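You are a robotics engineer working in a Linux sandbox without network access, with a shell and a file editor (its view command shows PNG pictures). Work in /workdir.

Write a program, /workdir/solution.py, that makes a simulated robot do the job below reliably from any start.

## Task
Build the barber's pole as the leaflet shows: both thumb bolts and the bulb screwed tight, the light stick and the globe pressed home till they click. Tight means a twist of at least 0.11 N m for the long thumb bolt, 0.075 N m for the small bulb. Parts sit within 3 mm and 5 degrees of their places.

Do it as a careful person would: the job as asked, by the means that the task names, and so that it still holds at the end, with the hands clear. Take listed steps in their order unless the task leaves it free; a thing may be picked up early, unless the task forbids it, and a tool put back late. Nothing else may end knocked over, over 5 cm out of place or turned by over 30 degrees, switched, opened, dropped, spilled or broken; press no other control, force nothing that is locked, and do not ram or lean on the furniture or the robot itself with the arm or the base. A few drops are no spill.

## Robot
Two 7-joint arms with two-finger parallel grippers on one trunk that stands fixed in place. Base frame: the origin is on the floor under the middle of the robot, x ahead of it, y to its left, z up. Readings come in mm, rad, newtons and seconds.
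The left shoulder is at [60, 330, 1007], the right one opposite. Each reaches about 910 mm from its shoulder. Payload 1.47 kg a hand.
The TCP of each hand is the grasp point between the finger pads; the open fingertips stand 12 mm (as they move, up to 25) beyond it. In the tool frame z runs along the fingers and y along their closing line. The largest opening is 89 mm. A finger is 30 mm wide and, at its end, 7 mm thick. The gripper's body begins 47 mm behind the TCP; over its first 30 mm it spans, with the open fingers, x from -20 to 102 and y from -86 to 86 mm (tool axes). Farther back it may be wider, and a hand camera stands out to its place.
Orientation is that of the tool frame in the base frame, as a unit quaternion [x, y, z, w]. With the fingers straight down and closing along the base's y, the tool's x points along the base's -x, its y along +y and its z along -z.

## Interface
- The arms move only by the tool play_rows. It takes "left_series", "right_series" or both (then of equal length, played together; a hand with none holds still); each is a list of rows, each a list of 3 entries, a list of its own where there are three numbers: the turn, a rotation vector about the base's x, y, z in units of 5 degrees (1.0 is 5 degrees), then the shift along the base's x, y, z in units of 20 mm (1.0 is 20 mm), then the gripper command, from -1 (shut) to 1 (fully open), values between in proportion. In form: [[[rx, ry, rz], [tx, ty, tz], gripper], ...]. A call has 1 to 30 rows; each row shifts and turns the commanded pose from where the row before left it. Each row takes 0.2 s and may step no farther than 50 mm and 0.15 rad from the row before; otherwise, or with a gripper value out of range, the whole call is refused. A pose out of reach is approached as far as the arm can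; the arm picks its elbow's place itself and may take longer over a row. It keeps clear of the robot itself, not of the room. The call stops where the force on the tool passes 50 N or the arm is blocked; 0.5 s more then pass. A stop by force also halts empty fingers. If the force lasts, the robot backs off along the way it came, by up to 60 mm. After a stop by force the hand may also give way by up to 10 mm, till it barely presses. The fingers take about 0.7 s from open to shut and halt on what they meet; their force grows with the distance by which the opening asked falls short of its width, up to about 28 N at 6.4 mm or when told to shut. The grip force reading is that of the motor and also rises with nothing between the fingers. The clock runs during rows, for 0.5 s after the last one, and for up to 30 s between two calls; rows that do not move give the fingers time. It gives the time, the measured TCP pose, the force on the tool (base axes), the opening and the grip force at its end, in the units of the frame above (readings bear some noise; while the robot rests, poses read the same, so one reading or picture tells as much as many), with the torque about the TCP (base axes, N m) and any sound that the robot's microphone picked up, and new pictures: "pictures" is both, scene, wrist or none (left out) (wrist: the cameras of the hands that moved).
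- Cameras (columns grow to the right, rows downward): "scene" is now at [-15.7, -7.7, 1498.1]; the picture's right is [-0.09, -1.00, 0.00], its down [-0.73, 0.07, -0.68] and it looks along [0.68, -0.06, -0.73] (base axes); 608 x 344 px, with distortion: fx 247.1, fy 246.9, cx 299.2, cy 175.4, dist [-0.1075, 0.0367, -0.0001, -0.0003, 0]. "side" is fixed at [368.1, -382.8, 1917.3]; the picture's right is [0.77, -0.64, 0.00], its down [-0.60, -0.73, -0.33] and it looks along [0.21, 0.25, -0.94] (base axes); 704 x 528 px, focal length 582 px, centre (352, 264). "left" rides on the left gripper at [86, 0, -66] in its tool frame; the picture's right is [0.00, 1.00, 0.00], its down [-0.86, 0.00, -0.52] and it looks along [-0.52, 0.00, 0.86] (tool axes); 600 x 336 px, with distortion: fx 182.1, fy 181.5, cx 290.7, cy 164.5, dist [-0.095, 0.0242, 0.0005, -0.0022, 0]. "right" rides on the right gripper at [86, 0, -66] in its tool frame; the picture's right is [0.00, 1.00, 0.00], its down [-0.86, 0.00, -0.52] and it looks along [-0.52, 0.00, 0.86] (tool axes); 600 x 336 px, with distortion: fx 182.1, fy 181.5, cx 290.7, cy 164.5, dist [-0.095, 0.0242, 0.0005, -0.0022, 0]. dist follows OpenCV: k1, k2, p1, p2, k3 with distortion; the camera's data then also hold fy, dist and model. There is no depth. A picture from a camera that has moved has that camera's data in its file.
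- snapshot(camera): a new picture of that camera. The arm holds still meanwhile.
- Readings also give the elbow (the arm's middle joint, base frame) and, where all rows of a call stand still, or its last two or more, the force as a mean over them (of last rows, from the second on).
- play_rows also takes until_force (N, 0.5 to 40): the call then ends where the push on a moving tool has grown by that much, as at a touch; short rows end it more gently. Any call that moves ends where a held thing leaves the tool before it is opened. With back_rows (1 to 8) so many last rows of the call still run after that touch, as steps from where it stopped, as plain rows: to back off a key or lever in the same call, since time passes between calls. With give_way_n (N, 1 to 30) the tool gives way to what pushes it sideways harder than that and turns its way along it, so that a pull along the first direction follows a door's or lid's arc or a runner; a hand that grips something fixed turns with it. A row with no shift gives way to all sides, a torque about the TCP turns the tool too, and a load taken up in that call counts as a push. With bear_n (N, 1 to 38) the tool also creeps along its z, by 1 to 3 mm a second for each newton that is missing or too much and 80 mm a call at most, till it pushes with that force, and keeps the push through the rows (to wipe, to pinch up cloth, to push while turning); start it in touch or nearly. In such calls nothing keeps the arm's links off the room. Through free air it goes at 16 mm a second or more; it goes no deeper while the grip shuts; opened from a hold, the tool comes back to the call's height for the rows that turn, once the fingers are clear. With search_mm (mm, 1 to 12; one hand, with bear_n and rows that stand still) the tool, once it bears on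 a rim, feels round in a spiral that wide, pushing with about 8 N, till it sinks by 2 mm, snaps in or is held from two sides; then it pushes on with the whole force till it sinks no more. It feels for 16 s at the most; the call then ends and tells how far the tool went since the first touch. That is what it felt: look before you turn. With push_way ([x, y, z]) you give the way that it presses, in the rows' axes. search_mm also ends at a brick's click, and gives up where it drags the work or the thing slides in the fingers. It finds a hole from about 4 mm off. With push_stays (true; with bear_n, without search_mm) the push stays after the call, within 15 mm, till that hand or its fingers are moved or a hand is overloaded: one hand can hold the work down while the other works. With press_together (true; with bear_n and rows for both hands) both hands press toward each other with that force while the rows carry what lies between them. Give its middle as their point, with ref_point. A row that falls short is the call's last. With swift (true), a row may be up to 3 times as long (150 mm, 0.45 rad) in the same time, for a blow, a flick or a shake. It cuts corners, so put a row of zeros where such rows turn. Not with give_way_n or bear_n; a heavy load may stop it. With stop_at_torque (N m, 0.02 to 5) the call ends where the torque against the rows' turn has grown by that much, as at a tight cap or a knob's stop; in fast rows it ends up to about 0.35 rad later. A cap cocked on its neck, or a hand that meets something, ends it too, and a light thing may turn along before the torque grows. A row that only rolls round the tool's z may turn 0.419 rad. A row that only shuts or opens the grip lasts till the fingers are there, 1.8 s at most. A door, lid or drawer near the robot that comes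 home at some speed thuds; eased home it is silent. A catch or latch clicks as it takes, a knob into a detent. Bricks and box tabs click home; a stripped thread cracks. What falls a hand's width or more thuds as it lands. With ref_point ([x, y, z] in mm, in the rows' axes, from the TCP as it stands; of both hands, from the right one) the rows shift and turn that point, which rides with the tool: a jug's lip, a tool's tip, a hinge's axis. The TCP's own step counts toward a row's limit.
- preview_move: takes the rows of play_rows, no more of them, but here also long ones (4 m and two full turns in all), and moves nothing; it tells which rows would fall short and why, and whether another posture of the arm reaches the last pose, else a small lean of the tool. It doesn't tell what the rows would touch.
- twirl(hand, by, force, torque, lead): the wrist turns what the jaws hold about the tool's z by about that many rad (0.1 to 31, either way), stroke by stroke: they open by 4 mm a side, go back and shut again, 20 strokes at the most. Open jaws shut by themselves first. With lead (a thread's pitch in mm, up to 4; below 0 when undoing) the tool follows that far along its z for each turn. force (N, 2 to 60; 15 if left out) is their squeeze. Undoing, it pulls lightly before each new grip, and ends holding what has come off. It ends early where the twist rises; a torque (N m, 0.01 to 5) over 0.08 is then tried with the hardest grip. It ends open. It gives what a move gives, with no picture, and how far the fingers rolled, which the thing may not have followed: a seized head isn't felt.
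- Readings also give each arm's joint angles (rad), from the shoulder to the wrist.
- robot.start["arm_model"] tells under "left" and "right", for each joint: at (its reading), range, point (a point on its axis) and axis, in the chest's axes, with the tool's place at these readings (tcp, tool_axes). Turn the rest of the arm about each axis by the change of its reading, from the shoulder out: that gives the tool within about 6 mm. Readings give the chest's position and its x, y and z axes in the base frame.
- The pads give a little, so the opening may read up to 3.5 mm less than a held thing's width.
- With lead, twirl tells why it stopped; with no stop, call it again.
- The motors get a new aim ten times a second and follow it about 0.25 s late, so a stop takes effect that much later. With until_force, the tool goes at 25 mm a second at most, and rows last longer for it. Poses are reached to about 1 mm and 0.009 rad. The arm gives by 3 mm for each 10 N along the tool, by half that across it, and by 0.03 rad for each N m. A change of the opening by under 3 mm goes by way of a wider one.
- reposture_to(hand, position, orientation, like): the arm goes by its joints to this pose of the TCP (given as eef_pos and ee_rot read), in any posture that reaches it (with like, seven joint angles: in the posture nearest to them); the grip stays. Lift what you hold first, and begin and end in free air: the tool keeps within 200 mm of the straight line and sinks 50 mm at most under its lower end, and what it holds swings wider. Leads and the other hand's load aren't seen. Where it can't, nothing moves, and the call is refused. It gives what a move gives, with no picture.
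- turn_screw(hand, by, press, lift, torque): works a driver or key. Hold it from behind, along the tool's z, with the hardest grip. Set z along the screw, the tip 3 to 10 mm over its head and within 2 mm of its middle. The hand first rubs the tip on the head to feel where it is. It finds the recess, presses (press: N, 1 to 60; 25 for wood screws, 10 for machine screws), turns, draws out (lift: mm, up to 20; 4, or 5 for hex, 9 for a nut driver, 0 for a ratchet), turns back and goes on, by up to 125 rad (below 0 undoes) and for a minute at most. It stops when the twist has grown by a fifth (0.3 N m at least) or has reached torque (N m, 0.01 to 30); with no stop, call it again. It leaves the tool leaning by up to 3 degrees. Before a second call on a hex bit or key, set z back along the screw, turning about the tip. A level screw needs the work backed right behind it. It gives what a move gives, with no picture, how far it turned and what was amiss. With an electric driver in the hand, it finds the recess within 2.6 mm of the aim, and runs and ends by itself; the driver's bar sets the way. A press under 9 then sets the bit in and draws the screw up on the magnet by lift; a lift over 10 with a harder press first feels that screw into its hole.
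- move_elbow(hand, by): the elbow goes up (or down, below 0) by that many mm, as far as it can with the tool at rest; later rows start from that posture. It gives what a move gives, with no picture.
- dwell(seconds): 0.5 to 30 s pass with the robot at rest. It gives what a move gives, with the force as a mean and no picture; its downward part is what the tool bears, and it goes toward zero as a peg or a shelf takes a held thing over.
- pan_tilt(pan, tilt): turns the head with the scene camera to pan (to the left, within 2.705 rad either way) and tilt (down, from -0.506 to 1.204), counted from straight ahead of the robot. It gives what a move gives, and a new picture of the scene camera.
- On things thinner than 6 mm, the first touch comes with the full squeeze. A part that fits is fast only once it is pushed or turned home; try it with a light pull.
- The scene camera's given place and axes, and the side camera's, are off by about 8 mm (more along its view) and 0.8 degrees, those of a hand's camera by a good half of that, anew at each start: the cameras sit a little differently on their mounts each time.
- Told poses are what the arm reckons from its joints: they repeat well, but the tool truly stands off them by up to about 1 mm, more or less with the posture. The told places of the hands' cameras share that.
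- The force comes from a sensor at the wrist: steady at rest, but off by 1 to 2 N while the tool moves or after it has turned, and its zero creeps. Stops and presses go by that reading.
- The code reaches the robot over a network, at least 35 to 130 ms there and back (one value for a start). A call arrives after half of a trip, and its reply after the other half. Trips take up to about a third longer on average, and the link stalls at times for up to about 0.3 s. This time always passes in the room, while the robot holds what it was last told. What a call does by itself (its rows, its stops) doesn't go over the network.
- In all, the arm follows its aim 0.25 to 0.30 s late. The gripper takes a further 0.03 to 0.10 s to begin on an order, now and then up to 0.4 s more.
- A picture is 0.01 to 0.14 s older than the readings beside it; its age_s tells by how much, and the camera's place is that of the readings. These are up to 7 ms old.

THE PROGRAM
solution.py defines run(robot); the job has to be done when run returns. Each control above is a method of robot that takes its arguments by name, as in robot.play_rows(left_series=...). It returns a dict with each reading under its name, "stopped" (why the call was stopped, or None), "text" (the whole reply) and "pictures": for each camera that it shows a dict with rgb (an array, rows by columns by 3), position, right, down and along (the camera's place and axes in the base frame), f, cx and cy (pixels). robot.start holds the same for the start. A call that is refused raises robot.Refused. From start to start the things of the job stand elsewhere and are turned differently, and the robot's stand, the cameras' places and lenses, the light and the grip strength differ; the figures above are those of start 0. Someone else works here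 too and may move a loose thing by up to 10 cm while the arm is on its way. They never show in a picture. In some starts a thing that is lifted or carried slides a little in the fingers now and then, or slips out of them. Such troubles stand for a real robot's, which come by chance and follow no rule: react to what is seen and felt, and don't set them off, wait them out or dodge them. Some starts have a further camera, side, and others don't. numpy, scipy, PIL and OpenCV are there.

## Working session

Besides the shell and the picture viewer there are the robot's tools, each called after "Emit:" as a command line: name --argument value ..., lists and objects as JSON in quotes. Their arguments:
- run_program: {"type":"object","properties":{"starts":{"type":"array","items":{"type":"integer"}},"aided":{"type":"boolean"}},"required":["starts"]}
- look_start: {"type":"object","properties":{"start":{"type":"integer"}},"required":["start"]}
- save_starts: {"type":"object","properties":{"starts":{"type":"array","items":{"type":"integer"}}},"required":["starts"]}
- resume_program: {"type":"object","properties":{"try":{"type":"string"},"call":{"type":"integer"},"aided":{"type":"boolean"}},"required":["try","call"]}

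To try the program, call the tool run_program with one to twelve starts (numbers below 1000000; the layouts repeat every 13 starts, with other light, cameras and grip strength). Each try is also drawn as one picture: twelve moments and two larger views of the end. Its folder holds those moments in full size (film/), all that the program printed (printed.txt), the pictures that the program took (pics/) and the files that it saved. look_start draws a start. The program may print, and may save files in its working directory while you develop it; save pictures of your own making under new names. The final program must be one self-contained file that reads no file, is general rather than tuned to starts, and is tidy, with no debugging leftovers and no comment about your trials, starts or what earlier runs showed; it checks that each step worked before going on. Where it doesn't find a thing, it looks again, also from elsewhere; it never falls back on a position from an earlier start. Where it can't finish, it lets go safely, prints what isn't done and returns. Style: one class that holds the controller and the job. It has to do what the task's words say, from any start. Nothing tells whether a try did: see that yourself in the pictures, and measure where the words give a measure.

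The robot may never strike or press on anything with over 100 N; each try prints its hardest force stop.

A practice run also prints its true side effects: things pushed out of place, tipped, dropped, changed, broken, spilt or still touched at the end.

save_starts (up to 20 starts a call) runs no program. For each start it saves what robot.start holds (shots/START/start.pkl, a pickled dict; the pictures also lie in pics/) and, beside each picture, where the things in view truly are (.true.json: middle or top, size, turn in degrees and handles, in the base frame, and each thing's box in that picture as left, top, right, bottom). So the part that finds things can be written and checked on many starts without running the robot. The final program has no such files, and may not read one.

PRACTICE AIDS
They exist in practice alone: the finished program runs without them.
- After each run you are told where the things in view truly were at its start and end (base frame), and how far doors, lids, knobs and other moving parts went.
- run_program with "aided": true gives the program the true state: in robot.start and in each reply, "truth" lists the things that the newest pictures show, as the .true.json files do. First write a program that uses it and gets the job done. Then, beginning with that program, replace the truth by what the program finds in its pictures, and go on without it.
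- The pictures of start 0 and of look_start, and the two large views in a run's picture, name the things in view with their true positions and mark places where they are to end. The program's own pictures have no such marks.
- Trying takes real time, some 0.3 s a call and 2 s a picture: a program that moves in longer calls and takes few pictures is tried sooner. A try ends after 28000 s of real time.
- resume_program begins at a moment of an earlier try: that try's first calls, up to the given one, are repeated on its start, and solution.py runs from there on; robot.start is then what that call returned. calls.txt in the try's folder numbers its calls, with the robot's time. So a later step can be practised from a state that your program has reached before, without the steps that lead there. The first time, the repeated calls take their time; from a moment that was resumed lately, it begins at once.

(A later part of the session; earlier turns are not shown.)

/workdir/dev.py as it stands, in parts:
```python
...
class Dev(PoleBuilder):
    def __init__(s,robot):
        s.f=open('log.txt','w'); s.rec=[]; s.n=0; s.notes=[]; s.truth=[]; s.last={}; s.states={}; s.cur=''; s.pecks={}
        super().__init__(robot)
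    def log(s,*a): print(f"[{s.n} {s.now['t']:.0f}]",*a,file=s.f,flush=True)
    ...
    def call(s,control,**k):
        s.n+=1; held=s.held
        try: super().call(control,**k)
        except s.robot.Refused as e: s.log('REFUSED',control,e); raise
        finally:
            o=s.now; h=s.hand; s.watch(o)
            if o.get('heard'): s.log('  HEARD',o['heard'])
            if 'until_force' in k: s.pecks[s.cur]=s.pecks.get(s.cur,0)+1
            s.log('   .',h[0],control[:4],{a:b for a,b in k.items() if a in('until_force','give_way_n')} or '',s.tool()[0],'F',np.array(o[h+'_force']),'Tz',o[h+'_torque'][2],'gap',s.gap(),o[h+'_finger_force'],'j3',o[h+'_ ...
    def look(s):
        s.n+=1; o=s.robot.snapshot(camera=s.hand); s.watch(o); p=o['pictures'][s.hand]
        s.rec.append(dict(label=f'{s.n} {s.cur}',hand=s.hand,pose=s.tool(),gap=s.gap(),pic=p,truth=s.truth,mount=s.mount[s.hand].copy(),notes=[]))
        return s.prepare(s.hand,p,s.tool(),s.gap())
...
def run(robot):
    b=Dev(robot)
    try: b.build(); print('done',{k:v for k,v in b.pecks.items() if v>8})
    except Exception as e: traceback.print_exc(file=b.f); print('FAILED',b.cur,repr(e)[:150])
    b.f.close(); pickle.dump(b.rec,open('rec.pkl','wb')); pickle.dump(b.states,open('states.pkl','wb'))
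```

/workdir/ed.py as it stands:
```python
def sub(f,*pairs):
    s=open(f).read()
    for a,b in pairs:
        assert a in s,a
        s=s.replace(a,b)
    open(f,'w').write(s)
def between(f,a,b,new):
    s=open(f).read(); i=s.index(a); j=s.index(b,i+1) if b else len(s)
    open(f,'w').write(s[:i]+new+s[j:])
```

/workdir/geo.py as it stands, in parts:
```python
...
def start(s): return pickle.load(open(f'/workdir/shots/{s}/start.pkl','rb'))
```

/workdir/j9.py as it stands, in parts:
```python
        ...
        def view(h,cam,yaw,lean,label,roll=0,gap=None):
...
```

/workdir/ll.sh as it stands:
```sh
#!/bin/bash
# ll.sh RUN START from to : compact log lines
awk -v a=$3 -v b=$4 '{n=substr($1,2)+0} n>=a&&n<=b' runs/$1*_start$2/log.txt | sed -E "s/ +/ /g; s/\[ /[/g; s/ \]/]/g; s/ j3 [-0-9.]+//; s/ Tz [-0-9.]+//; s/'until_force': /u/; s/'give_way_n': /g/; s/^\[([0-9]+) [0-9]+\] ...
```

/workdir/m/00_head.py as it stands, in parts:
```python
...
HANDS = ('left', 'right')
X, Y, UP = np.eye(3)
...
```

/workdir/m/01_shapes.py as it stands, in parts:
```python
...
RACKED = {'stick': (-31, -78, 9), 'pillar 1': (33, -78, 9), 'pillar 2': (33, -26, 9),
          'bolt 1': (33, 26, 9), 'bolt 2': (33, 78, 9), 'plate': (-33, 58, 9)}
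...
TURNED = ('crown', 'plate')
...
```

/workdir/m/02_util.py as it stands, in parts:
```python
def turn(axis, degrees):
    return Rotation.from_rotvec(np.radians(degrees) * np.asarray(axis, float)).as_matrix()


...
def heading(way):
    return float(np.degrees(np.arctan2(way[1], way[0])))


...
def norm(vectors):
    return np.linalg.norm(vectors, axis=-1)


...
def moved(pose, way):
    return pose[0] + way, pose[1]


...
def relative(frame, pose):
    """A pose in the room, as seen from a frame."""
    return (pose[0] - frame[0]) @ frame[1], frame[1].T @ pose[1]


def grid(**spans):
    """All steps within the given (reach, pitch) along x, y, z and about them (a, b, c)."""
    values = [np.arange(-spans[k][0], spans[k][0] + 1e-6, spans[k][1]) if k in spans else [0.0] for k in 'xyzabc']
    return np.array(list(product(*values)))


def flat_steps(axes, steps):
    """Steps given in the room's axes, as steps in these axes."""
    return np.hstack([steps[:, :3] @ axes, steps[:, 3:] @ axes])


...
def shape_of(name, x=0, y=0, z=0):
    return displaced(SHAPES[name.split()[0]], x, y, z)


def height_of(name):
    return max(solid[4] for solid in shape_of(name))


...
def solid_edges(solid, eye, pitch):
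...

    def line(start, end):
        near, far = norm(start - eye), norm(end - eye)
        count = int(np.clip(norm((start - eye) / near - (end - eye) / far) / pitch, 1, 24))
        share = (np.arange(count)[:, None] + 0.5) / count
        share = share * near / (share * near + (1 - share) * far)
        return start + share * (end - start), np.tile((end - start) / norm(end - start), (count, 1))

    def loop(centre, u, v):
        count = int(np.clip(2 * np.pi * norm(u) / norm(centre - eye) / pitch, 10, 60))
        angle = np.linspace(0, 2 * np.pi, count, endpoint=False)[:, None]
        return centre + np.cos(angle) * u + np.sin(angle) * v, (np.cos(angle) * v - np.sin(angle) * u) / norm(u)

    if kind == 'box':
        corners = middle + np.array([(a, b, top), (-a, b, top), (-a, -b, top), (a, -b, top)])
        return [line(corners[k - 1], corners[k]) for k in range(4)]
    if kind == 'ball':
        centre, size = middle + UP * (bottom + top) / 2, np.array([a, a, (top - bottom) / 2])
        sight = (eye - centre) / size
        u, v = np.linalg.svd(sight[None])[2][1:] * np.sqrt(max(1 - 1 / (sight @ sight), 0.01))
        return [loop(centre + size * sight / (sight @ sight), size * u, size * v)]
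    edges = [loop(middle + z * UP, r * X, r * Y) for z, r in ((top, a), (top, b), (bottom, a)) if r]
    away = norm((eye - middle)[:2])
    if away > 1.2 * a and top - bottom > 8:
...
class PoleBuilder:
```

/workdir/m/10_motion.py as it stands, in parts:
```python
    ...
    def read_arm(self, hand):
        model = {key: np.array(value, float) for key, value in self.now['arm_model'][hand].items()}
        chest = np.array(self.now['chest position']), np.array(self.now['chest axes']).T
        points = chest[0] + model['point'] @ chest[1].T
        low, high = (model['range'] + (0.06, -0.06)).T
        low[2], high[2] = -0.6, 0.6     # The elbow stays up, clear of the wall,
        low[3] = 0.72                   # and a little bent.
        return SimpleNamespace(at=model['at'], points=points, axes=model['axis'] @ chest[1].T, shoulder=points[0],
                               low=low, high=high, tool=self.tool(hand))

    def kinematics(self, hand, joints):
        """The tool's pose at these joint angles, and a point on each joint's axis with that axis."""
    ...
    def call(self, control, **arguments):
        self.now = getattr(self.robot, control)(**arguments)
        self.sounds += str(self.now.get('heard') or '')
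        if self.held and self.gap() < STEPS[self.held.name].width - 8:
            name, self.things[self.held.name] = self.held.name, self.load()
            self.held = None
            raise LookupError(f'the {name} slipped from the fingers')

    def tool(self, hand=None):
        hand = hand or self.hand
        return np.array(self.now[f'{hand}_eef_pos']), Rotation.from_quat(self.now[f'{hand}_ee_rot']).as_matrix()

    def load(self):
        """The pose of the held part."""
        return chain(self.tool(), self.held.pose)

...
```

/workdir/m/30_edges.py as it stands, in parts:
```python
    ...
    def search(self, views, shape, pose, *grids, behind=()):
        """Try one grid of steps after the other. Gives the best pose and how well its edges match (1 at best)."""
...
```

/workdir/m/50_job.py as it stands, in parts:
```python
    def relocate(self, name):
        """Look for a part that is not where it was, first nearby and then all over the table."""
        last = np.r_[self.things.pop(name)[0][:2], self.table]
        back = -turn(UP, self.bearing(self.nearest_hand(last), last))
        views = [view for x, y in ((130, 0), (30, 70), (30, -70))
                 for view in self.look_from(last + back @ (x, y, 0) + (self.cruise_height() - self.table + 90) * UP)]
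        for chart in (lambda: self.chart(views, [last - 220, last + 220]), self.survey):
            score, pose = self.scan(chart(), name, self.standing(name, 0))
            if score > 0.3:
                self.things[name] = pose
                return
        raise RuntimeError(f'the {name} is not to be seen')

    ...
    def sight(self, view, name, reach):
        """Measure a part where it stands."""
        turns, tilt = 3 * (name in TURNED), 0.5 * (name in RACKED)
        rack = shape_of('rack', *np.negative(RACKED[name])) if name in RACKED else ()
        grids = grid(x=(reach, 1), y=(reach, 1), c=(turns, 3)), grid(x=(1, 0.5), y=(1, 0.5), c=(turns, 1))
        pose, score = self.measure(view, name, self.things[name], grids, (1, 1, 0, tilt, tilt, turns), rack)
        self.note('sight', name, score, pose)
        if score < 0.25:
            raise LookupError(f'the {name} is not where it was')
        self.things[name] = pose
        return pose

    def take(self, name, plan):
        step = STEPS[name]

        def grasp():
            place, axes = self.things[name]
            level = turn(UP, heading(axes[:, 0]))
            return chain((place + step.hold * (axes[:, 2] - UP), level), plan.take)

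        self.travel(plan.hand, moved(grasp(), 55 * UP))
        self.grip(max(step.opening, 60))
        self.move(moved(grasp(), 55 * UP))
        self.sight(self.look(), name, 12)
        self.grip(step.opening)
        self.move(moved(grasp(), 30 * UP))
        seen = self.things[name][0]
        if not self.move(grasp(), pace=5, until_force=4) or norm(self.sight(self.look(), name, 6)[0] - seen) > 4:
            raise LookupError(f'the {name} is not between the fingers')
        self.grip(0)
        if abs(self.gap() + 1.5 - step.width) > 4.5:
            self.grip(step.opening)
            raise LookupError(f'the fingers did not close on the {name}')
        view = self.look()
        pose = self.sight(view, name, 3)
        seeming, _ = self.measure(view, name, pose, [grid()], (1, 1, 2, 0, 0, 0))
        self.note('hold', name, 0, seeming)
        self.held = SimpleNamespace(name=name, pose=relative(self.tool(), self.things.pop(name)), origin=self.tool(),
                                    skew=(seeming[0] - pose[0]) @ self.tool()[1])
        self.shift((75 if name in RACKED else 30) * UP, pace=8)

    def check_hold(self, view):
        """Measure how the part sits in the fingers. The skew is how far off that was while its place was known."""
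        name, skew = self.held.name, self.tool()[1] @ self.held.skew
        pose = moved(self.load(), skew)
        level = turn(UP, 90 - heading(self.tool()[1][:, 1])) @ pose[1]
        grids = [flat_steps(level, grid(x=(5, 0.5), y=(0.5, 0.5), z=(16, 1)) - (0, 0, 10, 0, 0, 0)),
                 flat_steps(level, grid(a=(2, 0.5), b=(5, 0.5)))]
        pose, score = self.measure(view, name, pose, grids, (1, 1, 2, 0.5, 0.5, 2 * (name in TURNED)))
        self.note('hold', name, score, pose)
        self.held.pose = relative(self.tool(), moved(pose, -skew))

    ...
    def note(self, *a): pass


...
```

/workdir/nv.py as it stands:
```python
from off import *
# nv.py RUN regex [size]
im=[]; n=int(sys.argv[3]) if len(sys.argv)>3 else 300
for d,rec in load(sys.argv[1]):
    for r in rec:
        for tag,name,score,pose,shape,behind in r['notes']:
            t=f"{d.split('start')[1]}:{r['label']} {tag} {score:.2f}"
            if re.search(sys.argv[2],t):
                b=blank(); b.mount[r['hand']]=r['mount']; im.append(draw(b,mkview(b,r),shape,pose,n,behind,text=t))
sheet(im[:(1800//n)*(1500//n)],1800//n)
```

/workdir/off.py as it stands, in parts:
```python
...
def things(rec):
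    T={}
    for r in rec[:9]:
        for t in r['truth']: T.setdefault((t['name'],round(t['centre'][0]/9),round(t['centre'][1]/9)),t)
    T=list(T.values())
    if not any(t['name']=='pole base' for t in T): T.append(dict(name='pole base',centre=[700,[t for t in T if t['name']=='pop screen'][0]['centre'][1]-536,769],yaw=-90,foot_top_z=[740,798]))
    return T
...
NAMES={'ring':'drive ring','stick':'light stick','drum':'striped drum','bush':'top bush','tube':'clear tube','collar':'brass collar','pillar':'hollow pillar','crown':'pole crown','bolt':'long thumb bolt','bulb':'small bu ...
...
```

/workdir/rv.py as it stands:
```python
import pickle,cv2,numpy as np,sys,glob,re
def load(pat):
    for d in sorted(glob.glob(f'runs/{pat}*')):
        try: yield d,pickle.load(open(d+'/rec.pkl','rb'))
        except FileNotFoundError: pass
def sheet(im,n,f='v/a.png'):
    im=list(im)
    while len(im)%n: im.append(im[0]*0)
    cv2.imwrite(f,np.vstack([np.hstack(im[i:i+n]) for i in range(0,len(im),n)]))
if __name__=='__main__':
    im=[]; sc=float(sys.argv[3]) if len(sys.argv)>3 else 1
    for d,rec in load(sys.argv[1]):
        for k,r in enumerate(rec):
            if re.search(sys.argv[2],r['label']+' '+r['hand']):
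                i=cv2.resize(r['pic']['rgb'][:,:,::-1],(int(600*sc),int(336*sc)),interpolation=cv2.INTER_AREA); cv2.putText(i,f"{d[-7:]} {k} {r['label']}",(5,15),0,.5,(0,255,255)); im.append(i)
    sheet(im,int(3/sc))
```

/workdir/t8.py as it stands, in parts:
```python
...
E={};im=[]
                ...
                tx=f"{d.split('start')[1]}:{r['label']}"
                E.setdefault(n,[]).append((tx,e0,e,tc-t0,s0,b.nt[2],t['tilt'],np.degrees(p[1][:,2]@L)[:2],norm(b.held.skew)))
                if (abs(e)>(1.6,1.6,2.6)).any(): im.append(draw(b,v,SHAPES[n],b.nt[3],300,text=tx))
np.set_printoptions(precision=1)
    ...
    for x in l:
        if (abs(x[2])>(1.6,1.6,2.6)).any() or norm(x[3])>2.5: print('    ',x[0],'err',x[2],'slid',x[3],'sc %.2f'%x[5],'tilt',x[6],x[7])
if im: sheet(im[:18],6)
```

View /workdir/v/a.png

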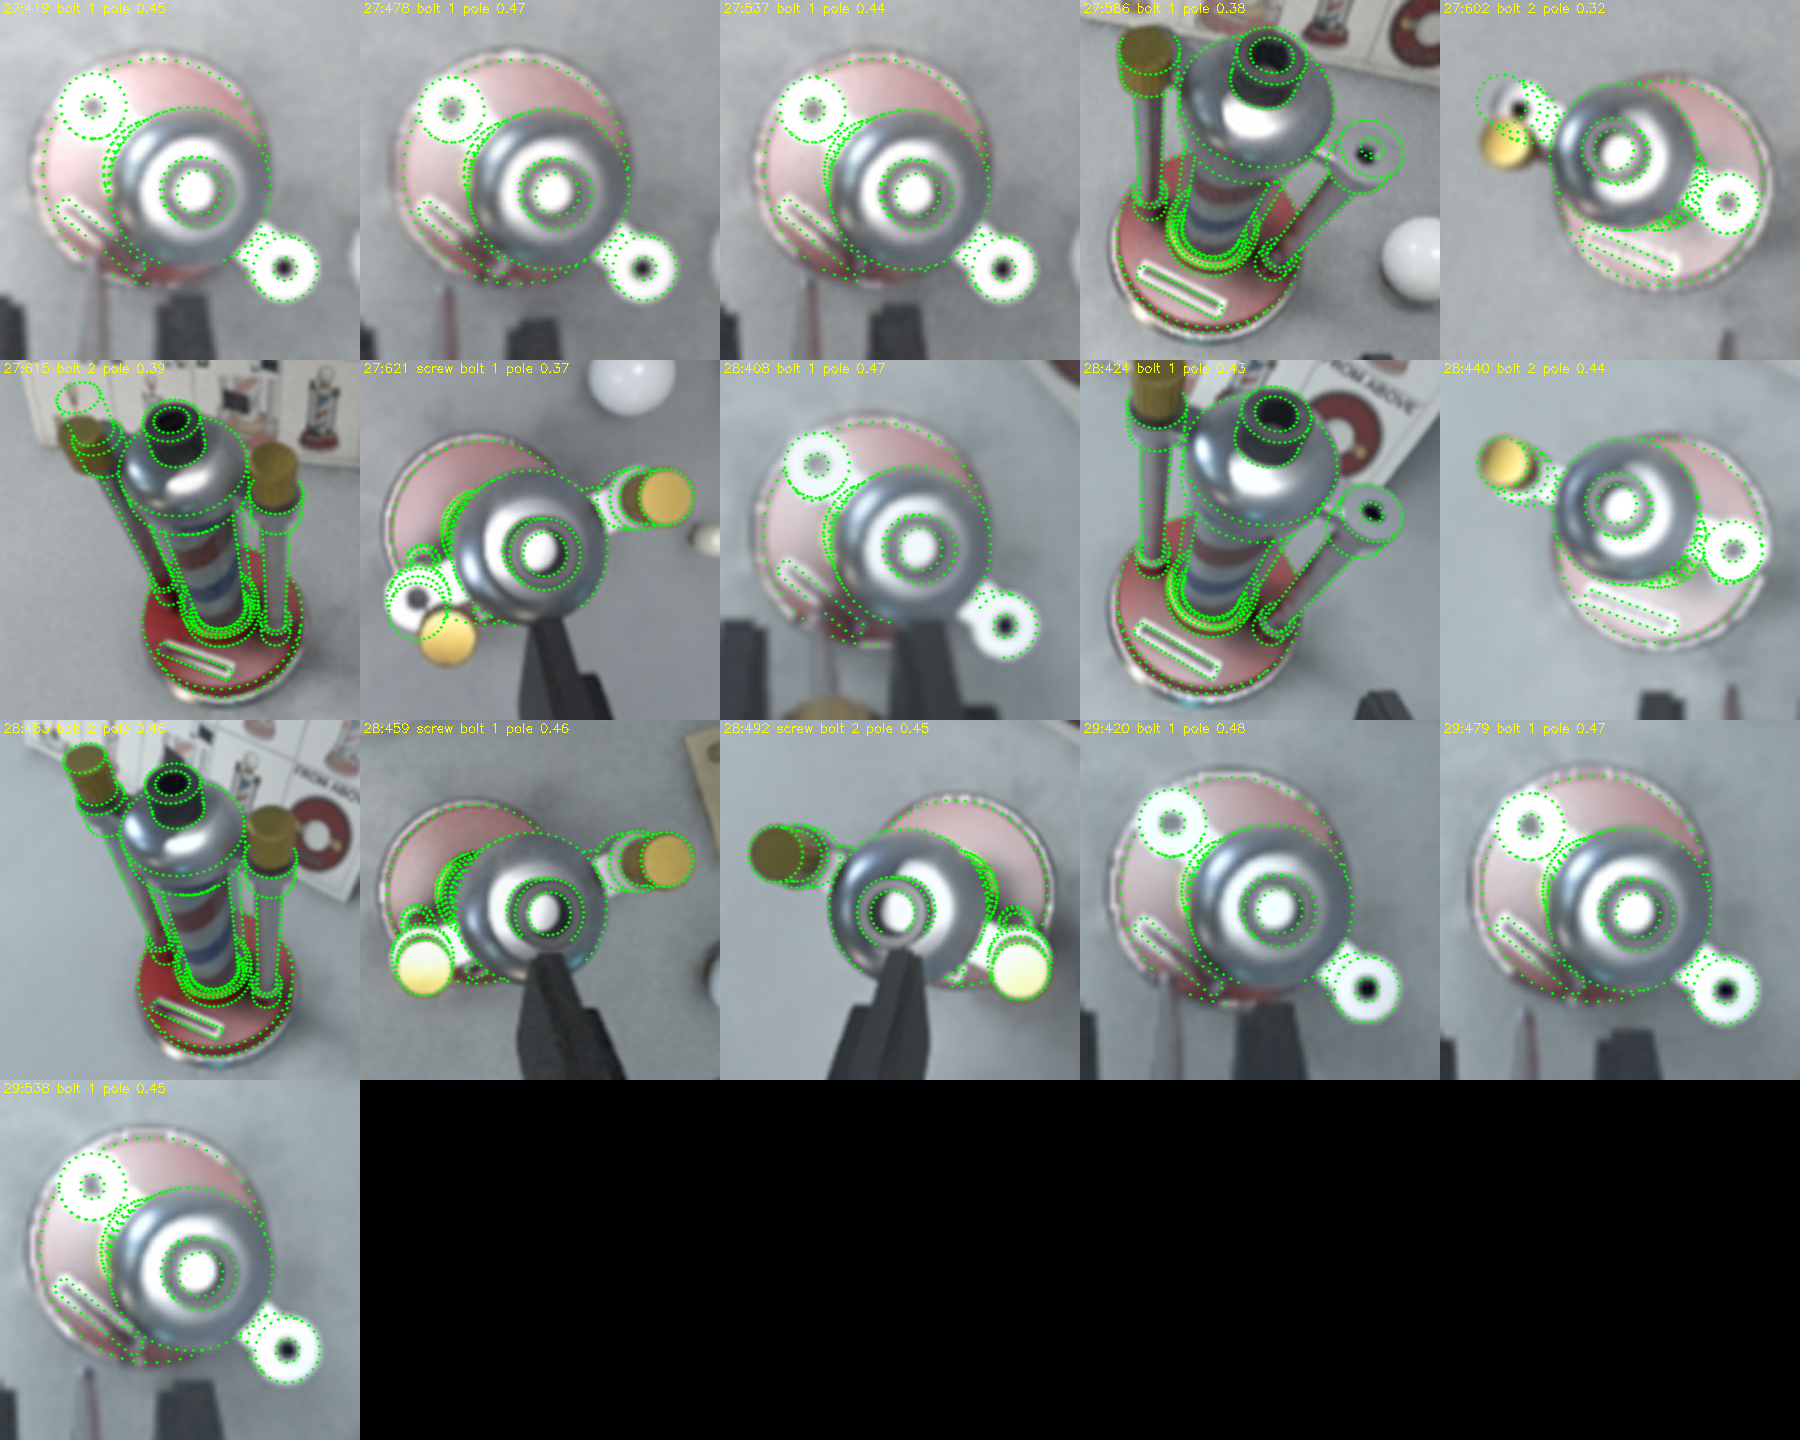

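```bash
cd /workdir && python - <<'EOF'
import cv2,json,glob,numpy as np
im=[]
for s in (28,30):
    f=glob.glob(f'shots/{s}/pics/*side.png')[0]; i=cv2.imread(f); c=json.load(open(f[:-4]+'.json'))
    i=(255*(i/255.)**.6).astype('uint8')
    for x in range(-600,500,100):
        for y in range(-1000,0,100):
            p=np.array([x,y,1109])-c['position']; z=p@c['along']; u=int(c['f']*(p@c['right'])/z+c['cx']); v=int(c['f']*(p@c['down'])/z+c['cy'])
            cv2.circle(i,(u,v),2,(0,255,0),-1); cv2.putText(i,f'{x//100},{y//100}',(u+2,v),0,.35,(0,255,255))
    im.append(i)
cv2.imwrite('v/a.png',np.hstack(im))
EOF
```

```text
(no output)
```

View /workdir/v/a.png

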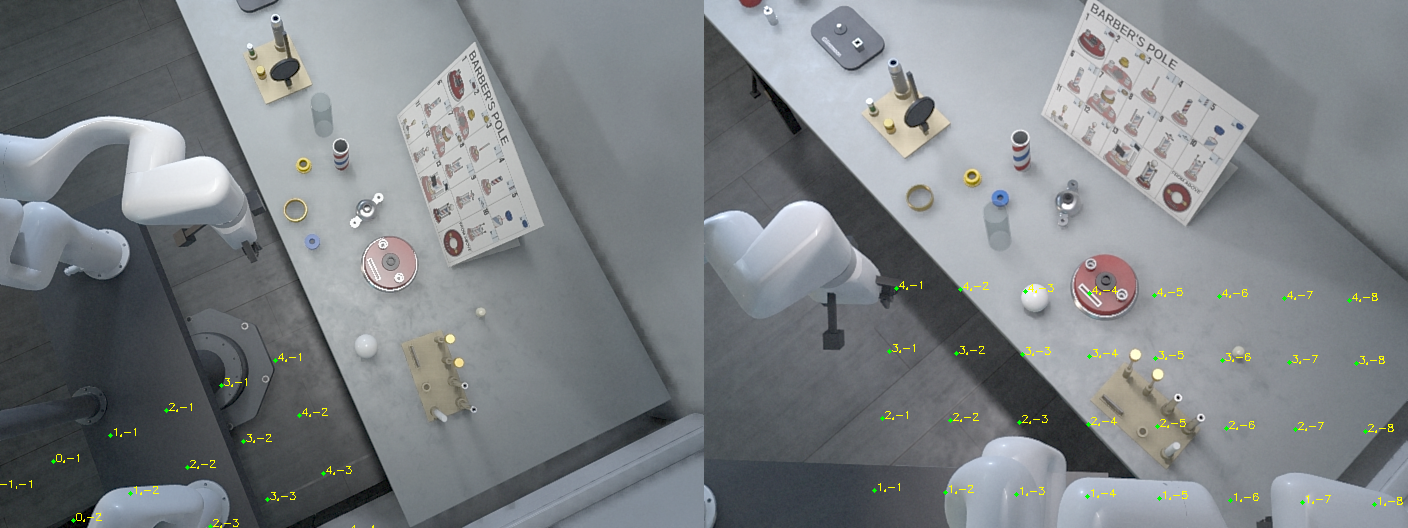

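```bash
cd /workdir && cat > solution.py <<'EOF'
import pickle
def run(robot):
    P=[]
    for pan,tilt in ((-1.3,0.7),(-2.1,0.7)):
        P.append(robot.pan_tilt(pan=pan,tilt=tilt)['pictures']['scene'])
    pickle.dump(P,open('p.pkl','wb'))
    raise SystemExit('only a look')
EOF
```

```text
(no output)
```

Emit:
run_program --starts '[30]' --aided true

```text
start 30: the program crashed; ended at 3 s after 2 calls; force stops 0; side effects: none; picture: runs/022_start30/film.png
truly, at the start (base frame, mm): drive ring middle [781.0, -158.0, 750.0], turned -112.0 degrees; striped drum middle [822.0, -266.0, 799.0], turned 97.0 degrees; top bush middle [732.0, -223.0, 748.0], turned 77.0 degrees; clear tube middle [636.0, -227.0, 815.0], turned -133.0 degrees; brass collar middle [728.0, -48.0, 749.0], turned -68.0 degrees; hollow pillar middle [285.0, -576.0, 820.0], turned -131.0 degrees; hollow pillar middle [251.0, -615.0, 820.0], turned -131.0 degrees; pole crown middle [727.0, -370.0, 759.0], turned -12.0 degrees; name plate middle [289.0, -469.0, 766.0], turned -131.0 degrees; light stick middle [202.0, -573.0, 813.0], turned -131.0 degrees; long thumb bolt middle [352.0, -497.0, 835.0], turned -131.0 degrees; long thumb bolt middle [318.0, -536.0, 835.0], turned -131.0 degrees; small bulb middle [402.0, -719.0, 761.0], turned -117.0 degrees; white globe middle [499.0, -309.0, 772.0], turned -90.0 degrees; pole parts stand middle [277.0, -534.0, 774.0], turned -131.0 degrees; pomade tin middle [-225.0, -412.0, 1119.0], turned 135.0 degrees
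truly, at the end (base frame, mm): drive ring middle [781.0, -158.0, 750.0], turned -112.0 degrees; striped drum middle [822.0, -266.0, 799.0], turned 97.0 degrees; top bush middle [732.0, -223.0, 748.0], turned 77.0 degrees; clear tube middle [636.0, -227.0, 815.0], turned -133.0 degrees; brass collar middle [728.0, -48.0, 749.0], turned -68.0 degrees; hollow pillar middle [285.0, -576.0, 820.0], turned -131.0 degrees; hollow pillar middle [251.0, -615.0, 820.0], turned -131.0 degrees; pole crown middle [727.0, -370.0, 759.0], turned -12.0 degrees; name plate middle [289.0, -469.0, 766.0], turned -131.0 degrees; light stick middle [202.0, -573.0, 813.0], turned -131.0 degrees; long thumb bolt middle [352.0, -497.0, 835.0], turned -131.0 degrees; long thumb bolt middle [318.0, -536.0, 835.0], turned -131.0 degrees; small bulb middle [402.0, -719.0, 761.0], turned -117.0 degrees; white globe middle [499.0, -309.0, 772.0], turned -90.0 degrees; pole parts stand middle [277.0, -534.0, 774.0], turned -131.0 degrees; pomade tin middle [-225.0, -412.0, 1119.0], turned 135.0 degrees
only a look
```

```bash
cd /workdir && cat m/*.py dev.py > solution.py; python - <<'EOF'
import cv2,pickle,glob,numpy as np
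im=[]
for c in pickle.load(open(glob.glob('runs/022*/p.pkl')[0],'rb')):
    i=cv2.resize((255*(c['rgb'][:,:,::-1]/255.)**.6).astype('uint8'),None,fx=1.4,fy=1.4)
    for x in range(-600,500,100):
        for y in range(-1000,0,100):
            p=np.array([x,y,1109])-c['position']; z=p@c['along']; a,b=p@c['right']/z,p@c['down']/z; r=a*a+b*b; k=1+r*(c['dist'][0]+r*c['dist'][1]); u=int(1.4*(c['f']*a*k+c['cx'])); v=int(1.4*(c['f']*b*k+c['cy']))
            if z>0 and r<3: cv2.circle(i,(u,v),2,(0,255,0),-1); cv2.putText(i,f'{x//100},{y//100}',(u+2,v),0,.33,(0,255,255))
    im.append(i)
cv2.imwrite('v/a.png',np.hstack(im))
EOF
```

```text
(no output)
```

View /workdir/v/a.png

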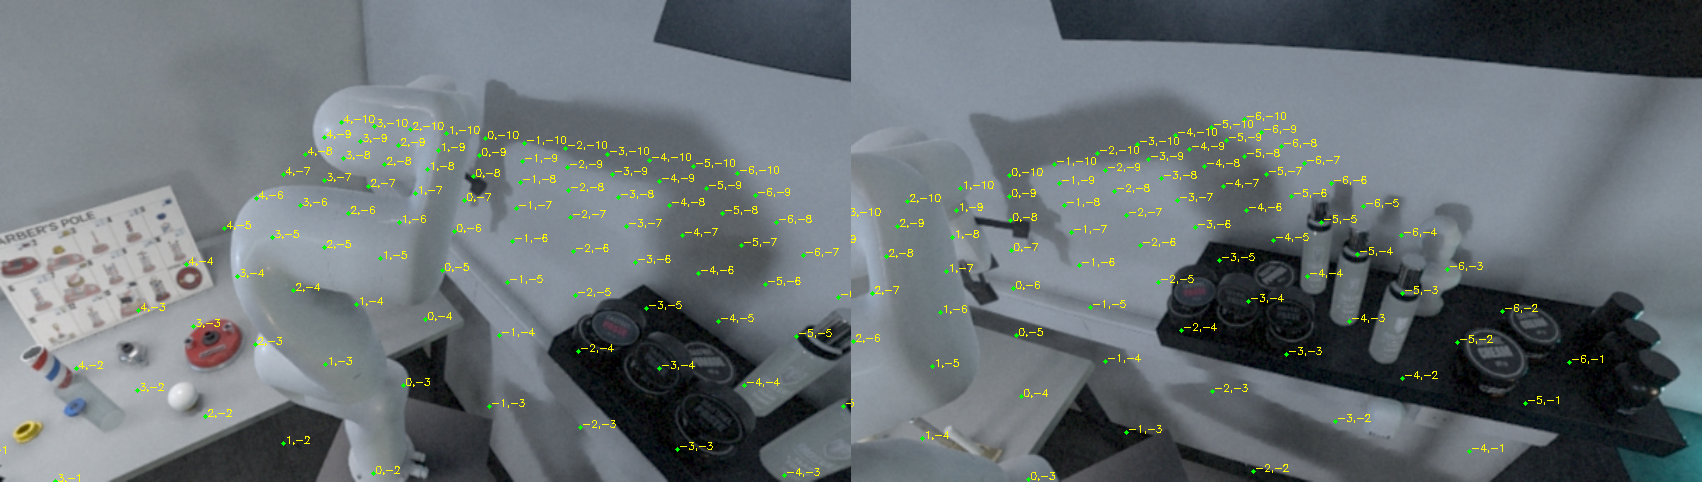

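```bash
cd /workdir && for s in 33 27; do grep '   \. ' runs/021_start$s/log.txt | sed -E 's/^\[([0-9]+) .* \. (.) (.).* j3 ([-0-9.]+).*/\1 \2\3 \4/' | awk -v s=$s '(s==33&&$1>130&&($1<150||$1%20==0))||(s==27&&($3>0.4||$3<-0.4)&&$1%12==0){printf "%s:%s%.2f ",$1,$2,$3}'; echo; done; python - <<'EOF'
from off import *
st=pickle.load(open('shots/4/start.pkl','rb'))
b=PoleBuilder(SimpleNamespace(start=st))
for j3 in(-.9,0,.9): print(j3,b.kinematics('right',np.array([.4,.2,j3,1.8,0,.6,0]))[1][[3,5],0].round())
EOF
bash ll.sh 021 32 345 362 190
```

```text
131:lp0.00 132:lr0.00 133:rr-0.04 134:rp-0.04 135:rp-0.04 137:rp-0.04 138:rp-0.05 139:rp-0.04 141:rp-0.07 143:rp-0.04 144:rp-0.04 145:rp0.22 146:rp0.18 148:rp0.14 149:rp0.13 160:rp0.12 180:rp0.12 200:rp0.12 220:rp0.10 240:rp0.10 260:rp0.10 280:rp0.08 300:rp0.08 320:rp0.08 
312:lp-0.72 396:lp0.42 
-0.9 [[ 159. -333. 1288.]
 [ 463. -503. 1242.]]
0 [[ 161. -287. 1284.]
 [ 478. -154. 1212.]]
0.9 [[ 127. -257. 1288.]
 [ 217.   79. 1242.]]
345 r [645 -396.5 944.7] F [0.3 -0.3 0] gap 59.6 0.1 
346 sight pillar 2 0.72 [649.5 -397.1 749] tilt [0 0.1] yaw -0.0 T[-1.5 0.1 -0] t0
347 r [645 -396.4 944.9] F [0.4 -0.1 -0.1] gap 27.5 0.0 
348 r [645.9 -399 919.4] F [0.6 -0.5 0.5] gap 27.5 0.1 
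349 r {u4} [646.1 -397.7 890.8] F [0 0.5 0.2] gap 27.5 0.1 
350 sight pillar 2 0.69 [650.2 -396.5 749] tilt [-0.2 -0.1] yaw -0.0 T[-2.2 -0.5 -0] t0
351 r [646.1 -397.7 890.8] F [0 0.3 0.3] gap 13.6 27.7 
352 sight pillar 2 0.53 [650.7 -396.9 749] tilt [-0.4 -0.1] yaw -0.0 T[-2.7 -0.1 -0] t0
352 hold pillar 2 0.00 [650 -397.2 746.6] tilt [-0.4 -0.1] yaw -0.0 T[-2 0.2 2.4] t0
353 r [645.6 -396.8 948.4] F [0 0.6 -0.3] gap 0.0 22.7 STOP stopped in row 10 (right hand): the held thing left the tool; the commanded pose is now the measured one
354 r [645.6 -397.3 1007.4] F [0 0.1 0] gap 0.0 22.5 
355  r repo [469.5 -375.6 1005.6] F [-0.3 -0.3 -0.1] gap 0.0 22.3 
356 r [469.6 -375.5 1005.6] F [-0.3 -0.1 -0.2] gap 88.9 0.0 
357 r [469.8 -376.5 1000.6] F [-0.3 -0.2 -0.3] gap 88.9 0.1 
359 r [469.7 -376.6 1006.1] F [-0.6 0.1 -0.3] gap 88.9 0.2 
360  r repo [575.3 -453.1 1005.8] F [-0.7 0.2 -0.3] gap 88.9 0.0 
361 r [576.8 -454.1 994.5] F [-0.2 -0.1 -0.4] gap 88.9 0.1 
```

```bash
cd /workdir && cat > st.py <<'EOF'
import glob,re,sys,collections
# stats of a tag in the logs: st.py RUN
D=collections.defaultdict(lambda:collections.defaultdict(list))
for f in sorted(glob.glob(f'runs/{sys.argv[1]}*/log.txt')):
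    for l in open(f):
        m=re.search(r'\] seat (\w+)( \d)? dz (\S+) (\S+)',l)
        if m: D[m[1]]['dz'].append(float(m[3])); D[m[1]]['seat'].append(float(m[4]))
        m=re.search(r'\] (sight|scan|pole|head) (\w+)( \d)? +(\d\.\d\d)',l)
        if m: D[m[2]][m[1]].append(float(m[4]))
for n,d in D.items():
    print(n,' '.join(f"{k} {sorted(v)[0]:g},{sorted(v)[min(1,len(v)-1)]:g}..{sorted(v)[len(v)//2]:g}..{sorted(v)[-1]:g}" for k,v in d.items()))
EOF
python st.py 021; python nv.py 021 '^28:.* seat' 256
```

```text
base scan 0.05,0.41..0.49..0.55 pole 0.32,0.37..0.53..0.72 head 0.37,0.61..0.64..0.73
rack scan 0.4,0.4..0.44..0.47
collar scan 0.53,0.6..0.61..0.66 sight 0.72,0.74..0.81..0.85 dz 0.1,0.4..1..2.3 seat 0.59,0.61..0.61..0.64
drum scan 0.47,0.51..0.54..0.56 sight 0.57,0.58..0.64..0.73 dz 0.1,0.2..0.4..0.9 seat 0.59,0.63..0.64..0.66
ring scan 0.56,0.59..0.61..0.69 sight 0.44,0.5..0.64..0.77 dz -0.7,-0.4..0.5..1.7 seat 0.72,0.74..0.75..0.76
bush scan 0.49,0.55..0.67..0.72 sight 0.61,0.63..0.69..0.78 dz -0.4,0..0.4..0.8 seat 0.69,0.69..0.72..0.74
crown scan 0.37,0.41..0.43..0.51 sight 0.08,0.47..0.51..0.55 dz -0.6,-0.1..0.5..1.3 seat 0.36,0.38..0.39..0.4
globe scan 0.62,0.62..0.64..0.73 sight 0.66,0.69..0.72..0.82 dz 0.7,0.9..0.9..0.9 seat 0.5,0.56..0.56..0.56
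tube scan 0.48,0.48..0.56..0.64 sight 0.38,0.39..0.45..0.62 dz -2.9,-1.3..-1.1..3.4 seat 0.37,0.45..0.45..0.48
bulb scan 0.33,0.38..0.45..0.57 sight 0.51,0.54..0.59..0.66 dz -1.4,-1.2..-1.2..-1.2 seat 0.49,0.51..0.51..0.51
stick sight 0.43,0.44..0.62..0.78 dz -0.9,0.1..0.3..0.9 seat 0.56,0.59..0.61..0.61 scan 0.23,0.27..0.27..0.27
pillar sight 0.38,0.44..0.57..0.73 dz -3.4,-2..-0.8..0.4 seat 0.47,0.49..0.53..0.6 scan 0.12,0.13..0.13..0.13
bolt sight 0.48,0.49..0.54..0.65 dz -3.3,-1.2..-0.7..22.6 seat 0.31,0.48..0.55..0.56
plate sight 0.61,0.62..0.67..0.71 dz -4.1,5.1..5.1..5.1 seat 0.56,0.58..0.58..0.58
```

View /workdir/v/a.png

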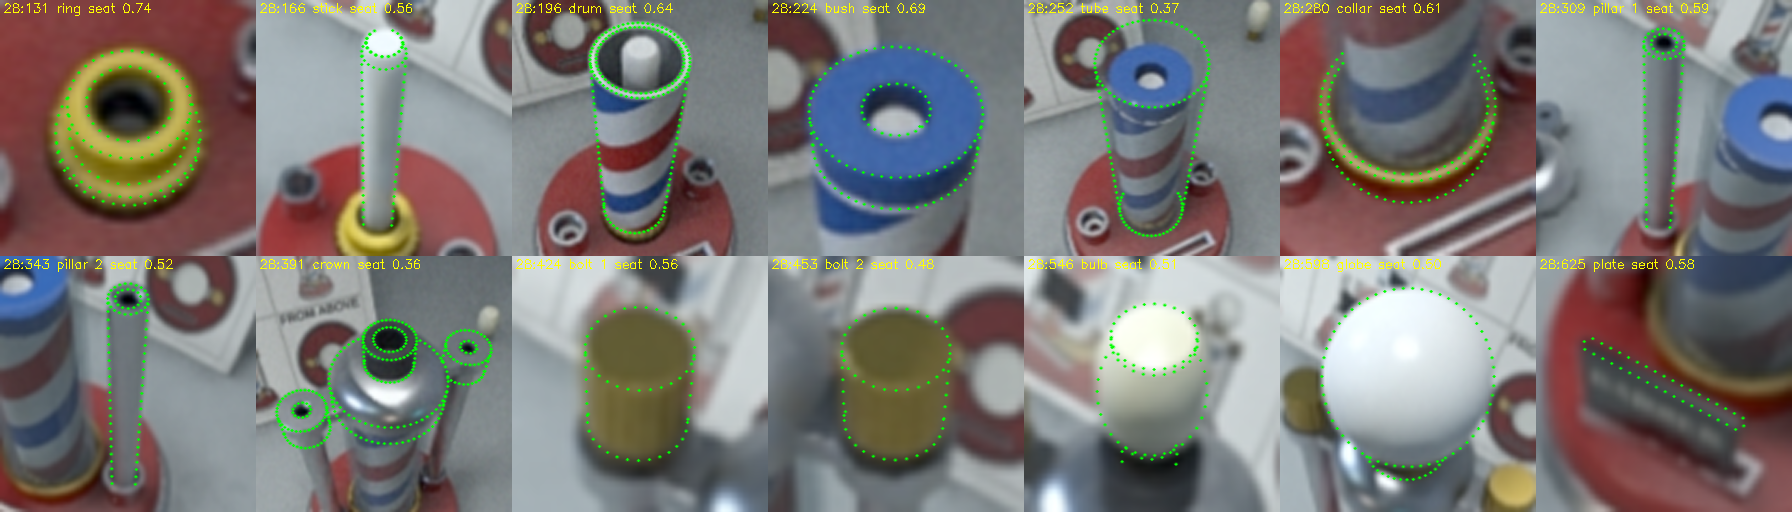

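```bash
cd /workdir && cat > e1.py <<'EOF'
from ed import *
sub('m/02_util.py',("def line(start, end):","def line(start, end, least=1):"),("/ pitch, 1, 24))","/ pitch, least, 24))"),
("        return [line(corners[k - 1], corners[k]) for k in range(4)]",
"""        near = corners[(corners[:, 0] > x) == (eye[0] > x)] if top - bottom > 20 else []
        return [line(corners[k - 1], corners[k], 10) for k in range(4)] + [line(end, end - 24 * UP) for end in near]"""))
sub('m/10_motion.py',("        low[3] = 0.72                   # and a little bent.","        low[1], low[3], high[3] = -0.8, 0.72, 2.8     # and is neither straight nor folded."),
("name, self.things[self.held.name] = self.held.name, self.load()","name, self.things[self.held.name] = self.held.name, self.held.stand"))
f='m/50_job.py'
sub(f,("turns, tilt = 3 * (name in TURNED), 0.5 * (name in RACKED)","turns = 3 * (name in TURNED)"),("(1, 1, 0, tilt, tilt, turns)","(1, 1, 0, 0, 0, turns)"),
("""        view = self.look()
        pose = self.sight(view, name, 3)
""","""        view = self.look()
        self.things[name] = moved(self.things[name], -relative(view.tool, self.things[name])[0][1] * view.tool[1][:, 1])
        pose = self.sight(view, name, 2)
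"""),("origin=self.tool(),","stand=pose,"),
("""        grids = [flat_steps(level, grid(x=(5, 0.5), y=(0.5, 0.5), z=(16, 1)) - (0, 0, 10, 0, 0, 0)),
                 flat_steps(level, grid(a=(2, 0.5), b=(5, 0.5)))]
""","""        grids = [flat_steps(level, grid(x=(5, 0.5), y=(0.5, 0.5), z=(16, 1)) - (0, 0, 10, 0, 0, 0))]
"""),("(1, 1, 2, 0.5, 0.5, 2 *","(1, 1, 2, 0, 0, 2 *"),
("        last = np.r_[self.things.pop(name)[0][:2], self.table]\n","        stand = self.things.pop(name)\n        last = np.r_[stand[0][:2], self.table]\n"),
("        for chart in (lambda","""        pose, score = self.search(views, shape_of(name), stand, grid(x=(3, 1), y=(3, 1)))
        self.note('stand', name, score, pose)
        if score > 0.4:
            self.things[name] = pose
            return
        for chart in (lambda"""))
sub('t8.py',("                try: p=","                b.things[name]=moved(b.things[name],-relative(v.tool,b.things[name])[0][1]*v.tool[1][:,1])\n                try: p="),
("norm(b.held.skew)))","norm(b.held.skew),r['hand'],b.held.pose[0][1]))"),("(abs(x[2])>(1.6,1.6,2.6)).any() or norm(x[3])>2.5","(abs(x[2])>(2.2,2.8,3)).any() or norm(x[3])>2.5 or x[6]>1"),("(1.6,1.6,2.6)","(2.2,2.8,3)"),
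("if im: sheet","for h in HANDS: y=[x[10] for l in E.values() for x in l if x[9]==h]; print(h,'y in hand %.2f %.2f'%(np.mean(y),np.std(y)))\nif im: sheet"))
sub('dev.py',("            if o.get('heard')","""            if 'base' in s.things:
                e=relative(s.things['base'],(np.array(o['right_elbow']),np.eye(3)))[0]; s.shelf=min(s.shelf,(int(norm(np.maximum(e-(-527,-466,390),0))),s.n))
            if o.get('heard')"""),("s.pecks={}","s.pecks={}; s.shelf=(999,0)"),("    b.f.close();","    b.log('shelf',b.shelf); b.f.close();"))
EOF
python e1.py; python t8.py 021 'plate|pillar|drum' | cut -c1-120; python t5.py 17;  cat m/*.py dev.py > solution.py
```

```text
drum 5 shut [-0.   0.1 -0. ] [0.4 0.8 0. ] aim [ 0.1 -0.1  0.1] [0.2 0.6 0.1] sc 0.58 0.59 skew 2.2
pillar 9 shut [-0.2 -1.7 -0. ] [1.3 0.9 0. ] aim [ 1.  -1.5  1.8] [1.1 0.9 1.3] sc 0.38 0.55 skew 3.0
     27:335 pillar 1 err [ 2.7 -0.3  2.2] slid [-0.   0.7  0. ] sc 0.64 tilt 0 [-0. -0.]
     28:297 pillar 1 err [ 1.5 -2.1  4. ] slid [ 0.1 -0.4 -0.4] sc 0.58 tilt 0 [ 0.  -0.6]
     29:324 pillar 1 err [ 1.9 -2.3  3.9] slid [ 0.2  0.1 -1.1] sc 0.55 tilt 0 [ 0.3 -0.3]
     34:322 pillar 1 err [ 1.2 -2.9  0.8] slid [ 0.   0.4 -0.5] sc 0.59 tilt 0 [ 0.4 -0.5]
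plate 2 shut [-0.1 -2.6  0. ] [0.2 0.9 0. ] aim [ 1.7 -2.2  8.6] [2.  0.1 5.9] sc 0.43 0.55 skew 2.7
     28:613 plate err [ 3.7 -2.4 14.5] slid [ 0.6 -0.8 -0.5] sc 0.57 tilt 1 [ 0.3 -0.1]
left y in hand 0.14 0.30
right y in hand -1.00 0.83
17 |rin r30 5,20 c14,8 |sti r15 79,-1 c25,78 |dru r30 2,-1 c81,15 |bus r10 -2,-1 c9,6 |tub r30 -3,-1 c99,9 |col r55 -1,-1 c80,5 |pil r10 -5,55 c16,6 |pil r10 57,64 c18,6 |cro r30 -39,30 c80,22 |bol r30 48,5 c14,6 |bol r20 29,4 c82,7 |bul r30 2,-1 c99,15 |glo r30 -3,9 c41,15 |plate NONE 9s
```

```bash
cd /workdir && cat > t10.py <<'EOF'
from off import *
np.set_printoptions(precision=1)
for d,rec in load(sys.argv[1]):
  E={}
  for r in rec:
    N={n[0]:n for n in r['notes']}
    if 'mouth' in N and N['hold'][1].split()[0] not in('plate',):
        L=turn(UP,heading(r['pose'][1][:,1])+90); name=N['hold'][1]; n=name.split()[0]; p=N['hold'][3]
        top=p[0]+height_of(n)*p[1][:,2]
        t=min([t for t in r['truth'] if t['name']==NAMES[n]],key=lambda t:norm(t['centre'][:2]-top[:2]))
        B=[t for t in r['truth'] if t['name']=='pole base']
        if t['tilt']>1 or not B: continue
        E.setdefault(r['hand'],[]).append(np.r_[((t['centre']-top)@L)[:2],((B[0]['centre']-N['mouth'][3][0])@L)[:2],((top-r['pose'][0])@L)[1]]); E[r['hand']+'m']=r['mount']
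  for h in HANDS:
    if h in E: print(d[-2:],h[0],len(E[h]),'hold,mouth err, y',np.mean(E[h],0),'sd',np.std(E[h],0),E[h+'m'])
EOF
python t10.py 021; python nv.py 021 'plate (sight|hold|mouth)' 300
```

```text
26 l 1 hold,mouth err, y [-0.3  0.5 -0.1  0.9 -0.6] sd [0. 0. 0. 0. 0.] [ 1.3 -4.1 -0.3 -0.1  0.1  0.5]
26 r 1 hold,mouth err, y [ 0.8 -1.1  1.2 -2.7  1.6] sd [0. 0. 0. 0. 0.] [-1.4  0.9  5.7  0.   0.4  0.1]
27 l 6 hold,mouth err, y [-0.2  0.5 -1.1  0.8 -0.1] sd [0.5 0.5 0.4 0.5 0.2] [ 1.3 -4.4 -0.3  0.2  0.3 -0.2]
27 r 5 hold,mouth err, y [ 3.  -1.1  2.3 -0.9  0.9] sd [0.8 0.6 0.7 0.8 0.3] [ 0.8 -4.4 -0.6  0.1 -0.  -0.1]
28 l 6 hold,mouth err, y [ 0.3  0.  -0.  -0.3 -0. ] sd [0.3 0.4 0.4 0.2 0.2] [-3.5  1.6  0.3 -0.2  0.5 -0. ]
28 r 7 hold,mouth err, y [ 0.8 -1.3  0.  -1.4  1. ] sd [0.9 0.3 0.7 0.3 0.2] [-3.6  1.5 -3.4 -0.2  0.4 -0.2]
29 l 6 hold,mouth err, y [-0.1 -0.8 -0.6 -1.1 -0.1] sd [0.3 0.4 0.6 0.2 0.4] [ 3.6 -0.1 -1.4  0.1 -0.1  0.5]
29 r 4 hold,mouth err, y [ 0.9 -2.3 -0.2 -1.2  1.1] sd [0.7 0.2 0.5 0.4 0.1] [-0.4 -1.4 11.4 -0.6  0.2 -0.5]
30 r 1 hold,mouth err, y [-1.1 -0.5 -0.5 -0.7 -0.7] sd [0. 0. 0. 0. 0.] [-3.1  2.2  5.1 -0.2 -0.   0.3]
32 l 4 hold,mouth err, y [ 0.1 -1.1  0.3 -1.5  0.2] sd [0.3 0.2 0.5 0.3 0.1] [ 0.5  2.1 -2.3  0.   0.2  0.4]
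32 r 3 hold,mouth err, y [-1.3  0.2 -1.9  0.4 -0.6] sd [0.7 0.4 0.1 0.3 0.3] [-0.2  0.4 -5.9 -0.7  0.6 -0.2]
33 l 1 hold,mouth err, y [ 0.5 -0.1  0.7 -0.4  0.4] sd [0. 0. 0. 0. 0.] [-5.9  0.9 -6.3  0.   0.7  0.2]
33 r 1 hold,mouth err, y [-2.  -1.6 -1.1 -1.   1.5] sd [0. 0. 0. 0. 0.] [-2.1  0.5  1.9 -0.1  0.3  0.2]
34 l 5 hold,mouth err, y [ 0.6  0.  -0.   0.3  0. ] sd [0.7 0.3 0.4 0.3 0.3] [ 2.9  4.4  3.8 -0.4 -0.1  0.5]
34 r 6 hold,mouth err, y [-0.1 -2.1 -0.  -1.8  1.6] sd [1.  0.3 0.6 0.2 0.2] [ 1.  -0.5 -3.9  0.5  0.4  0.1]
```

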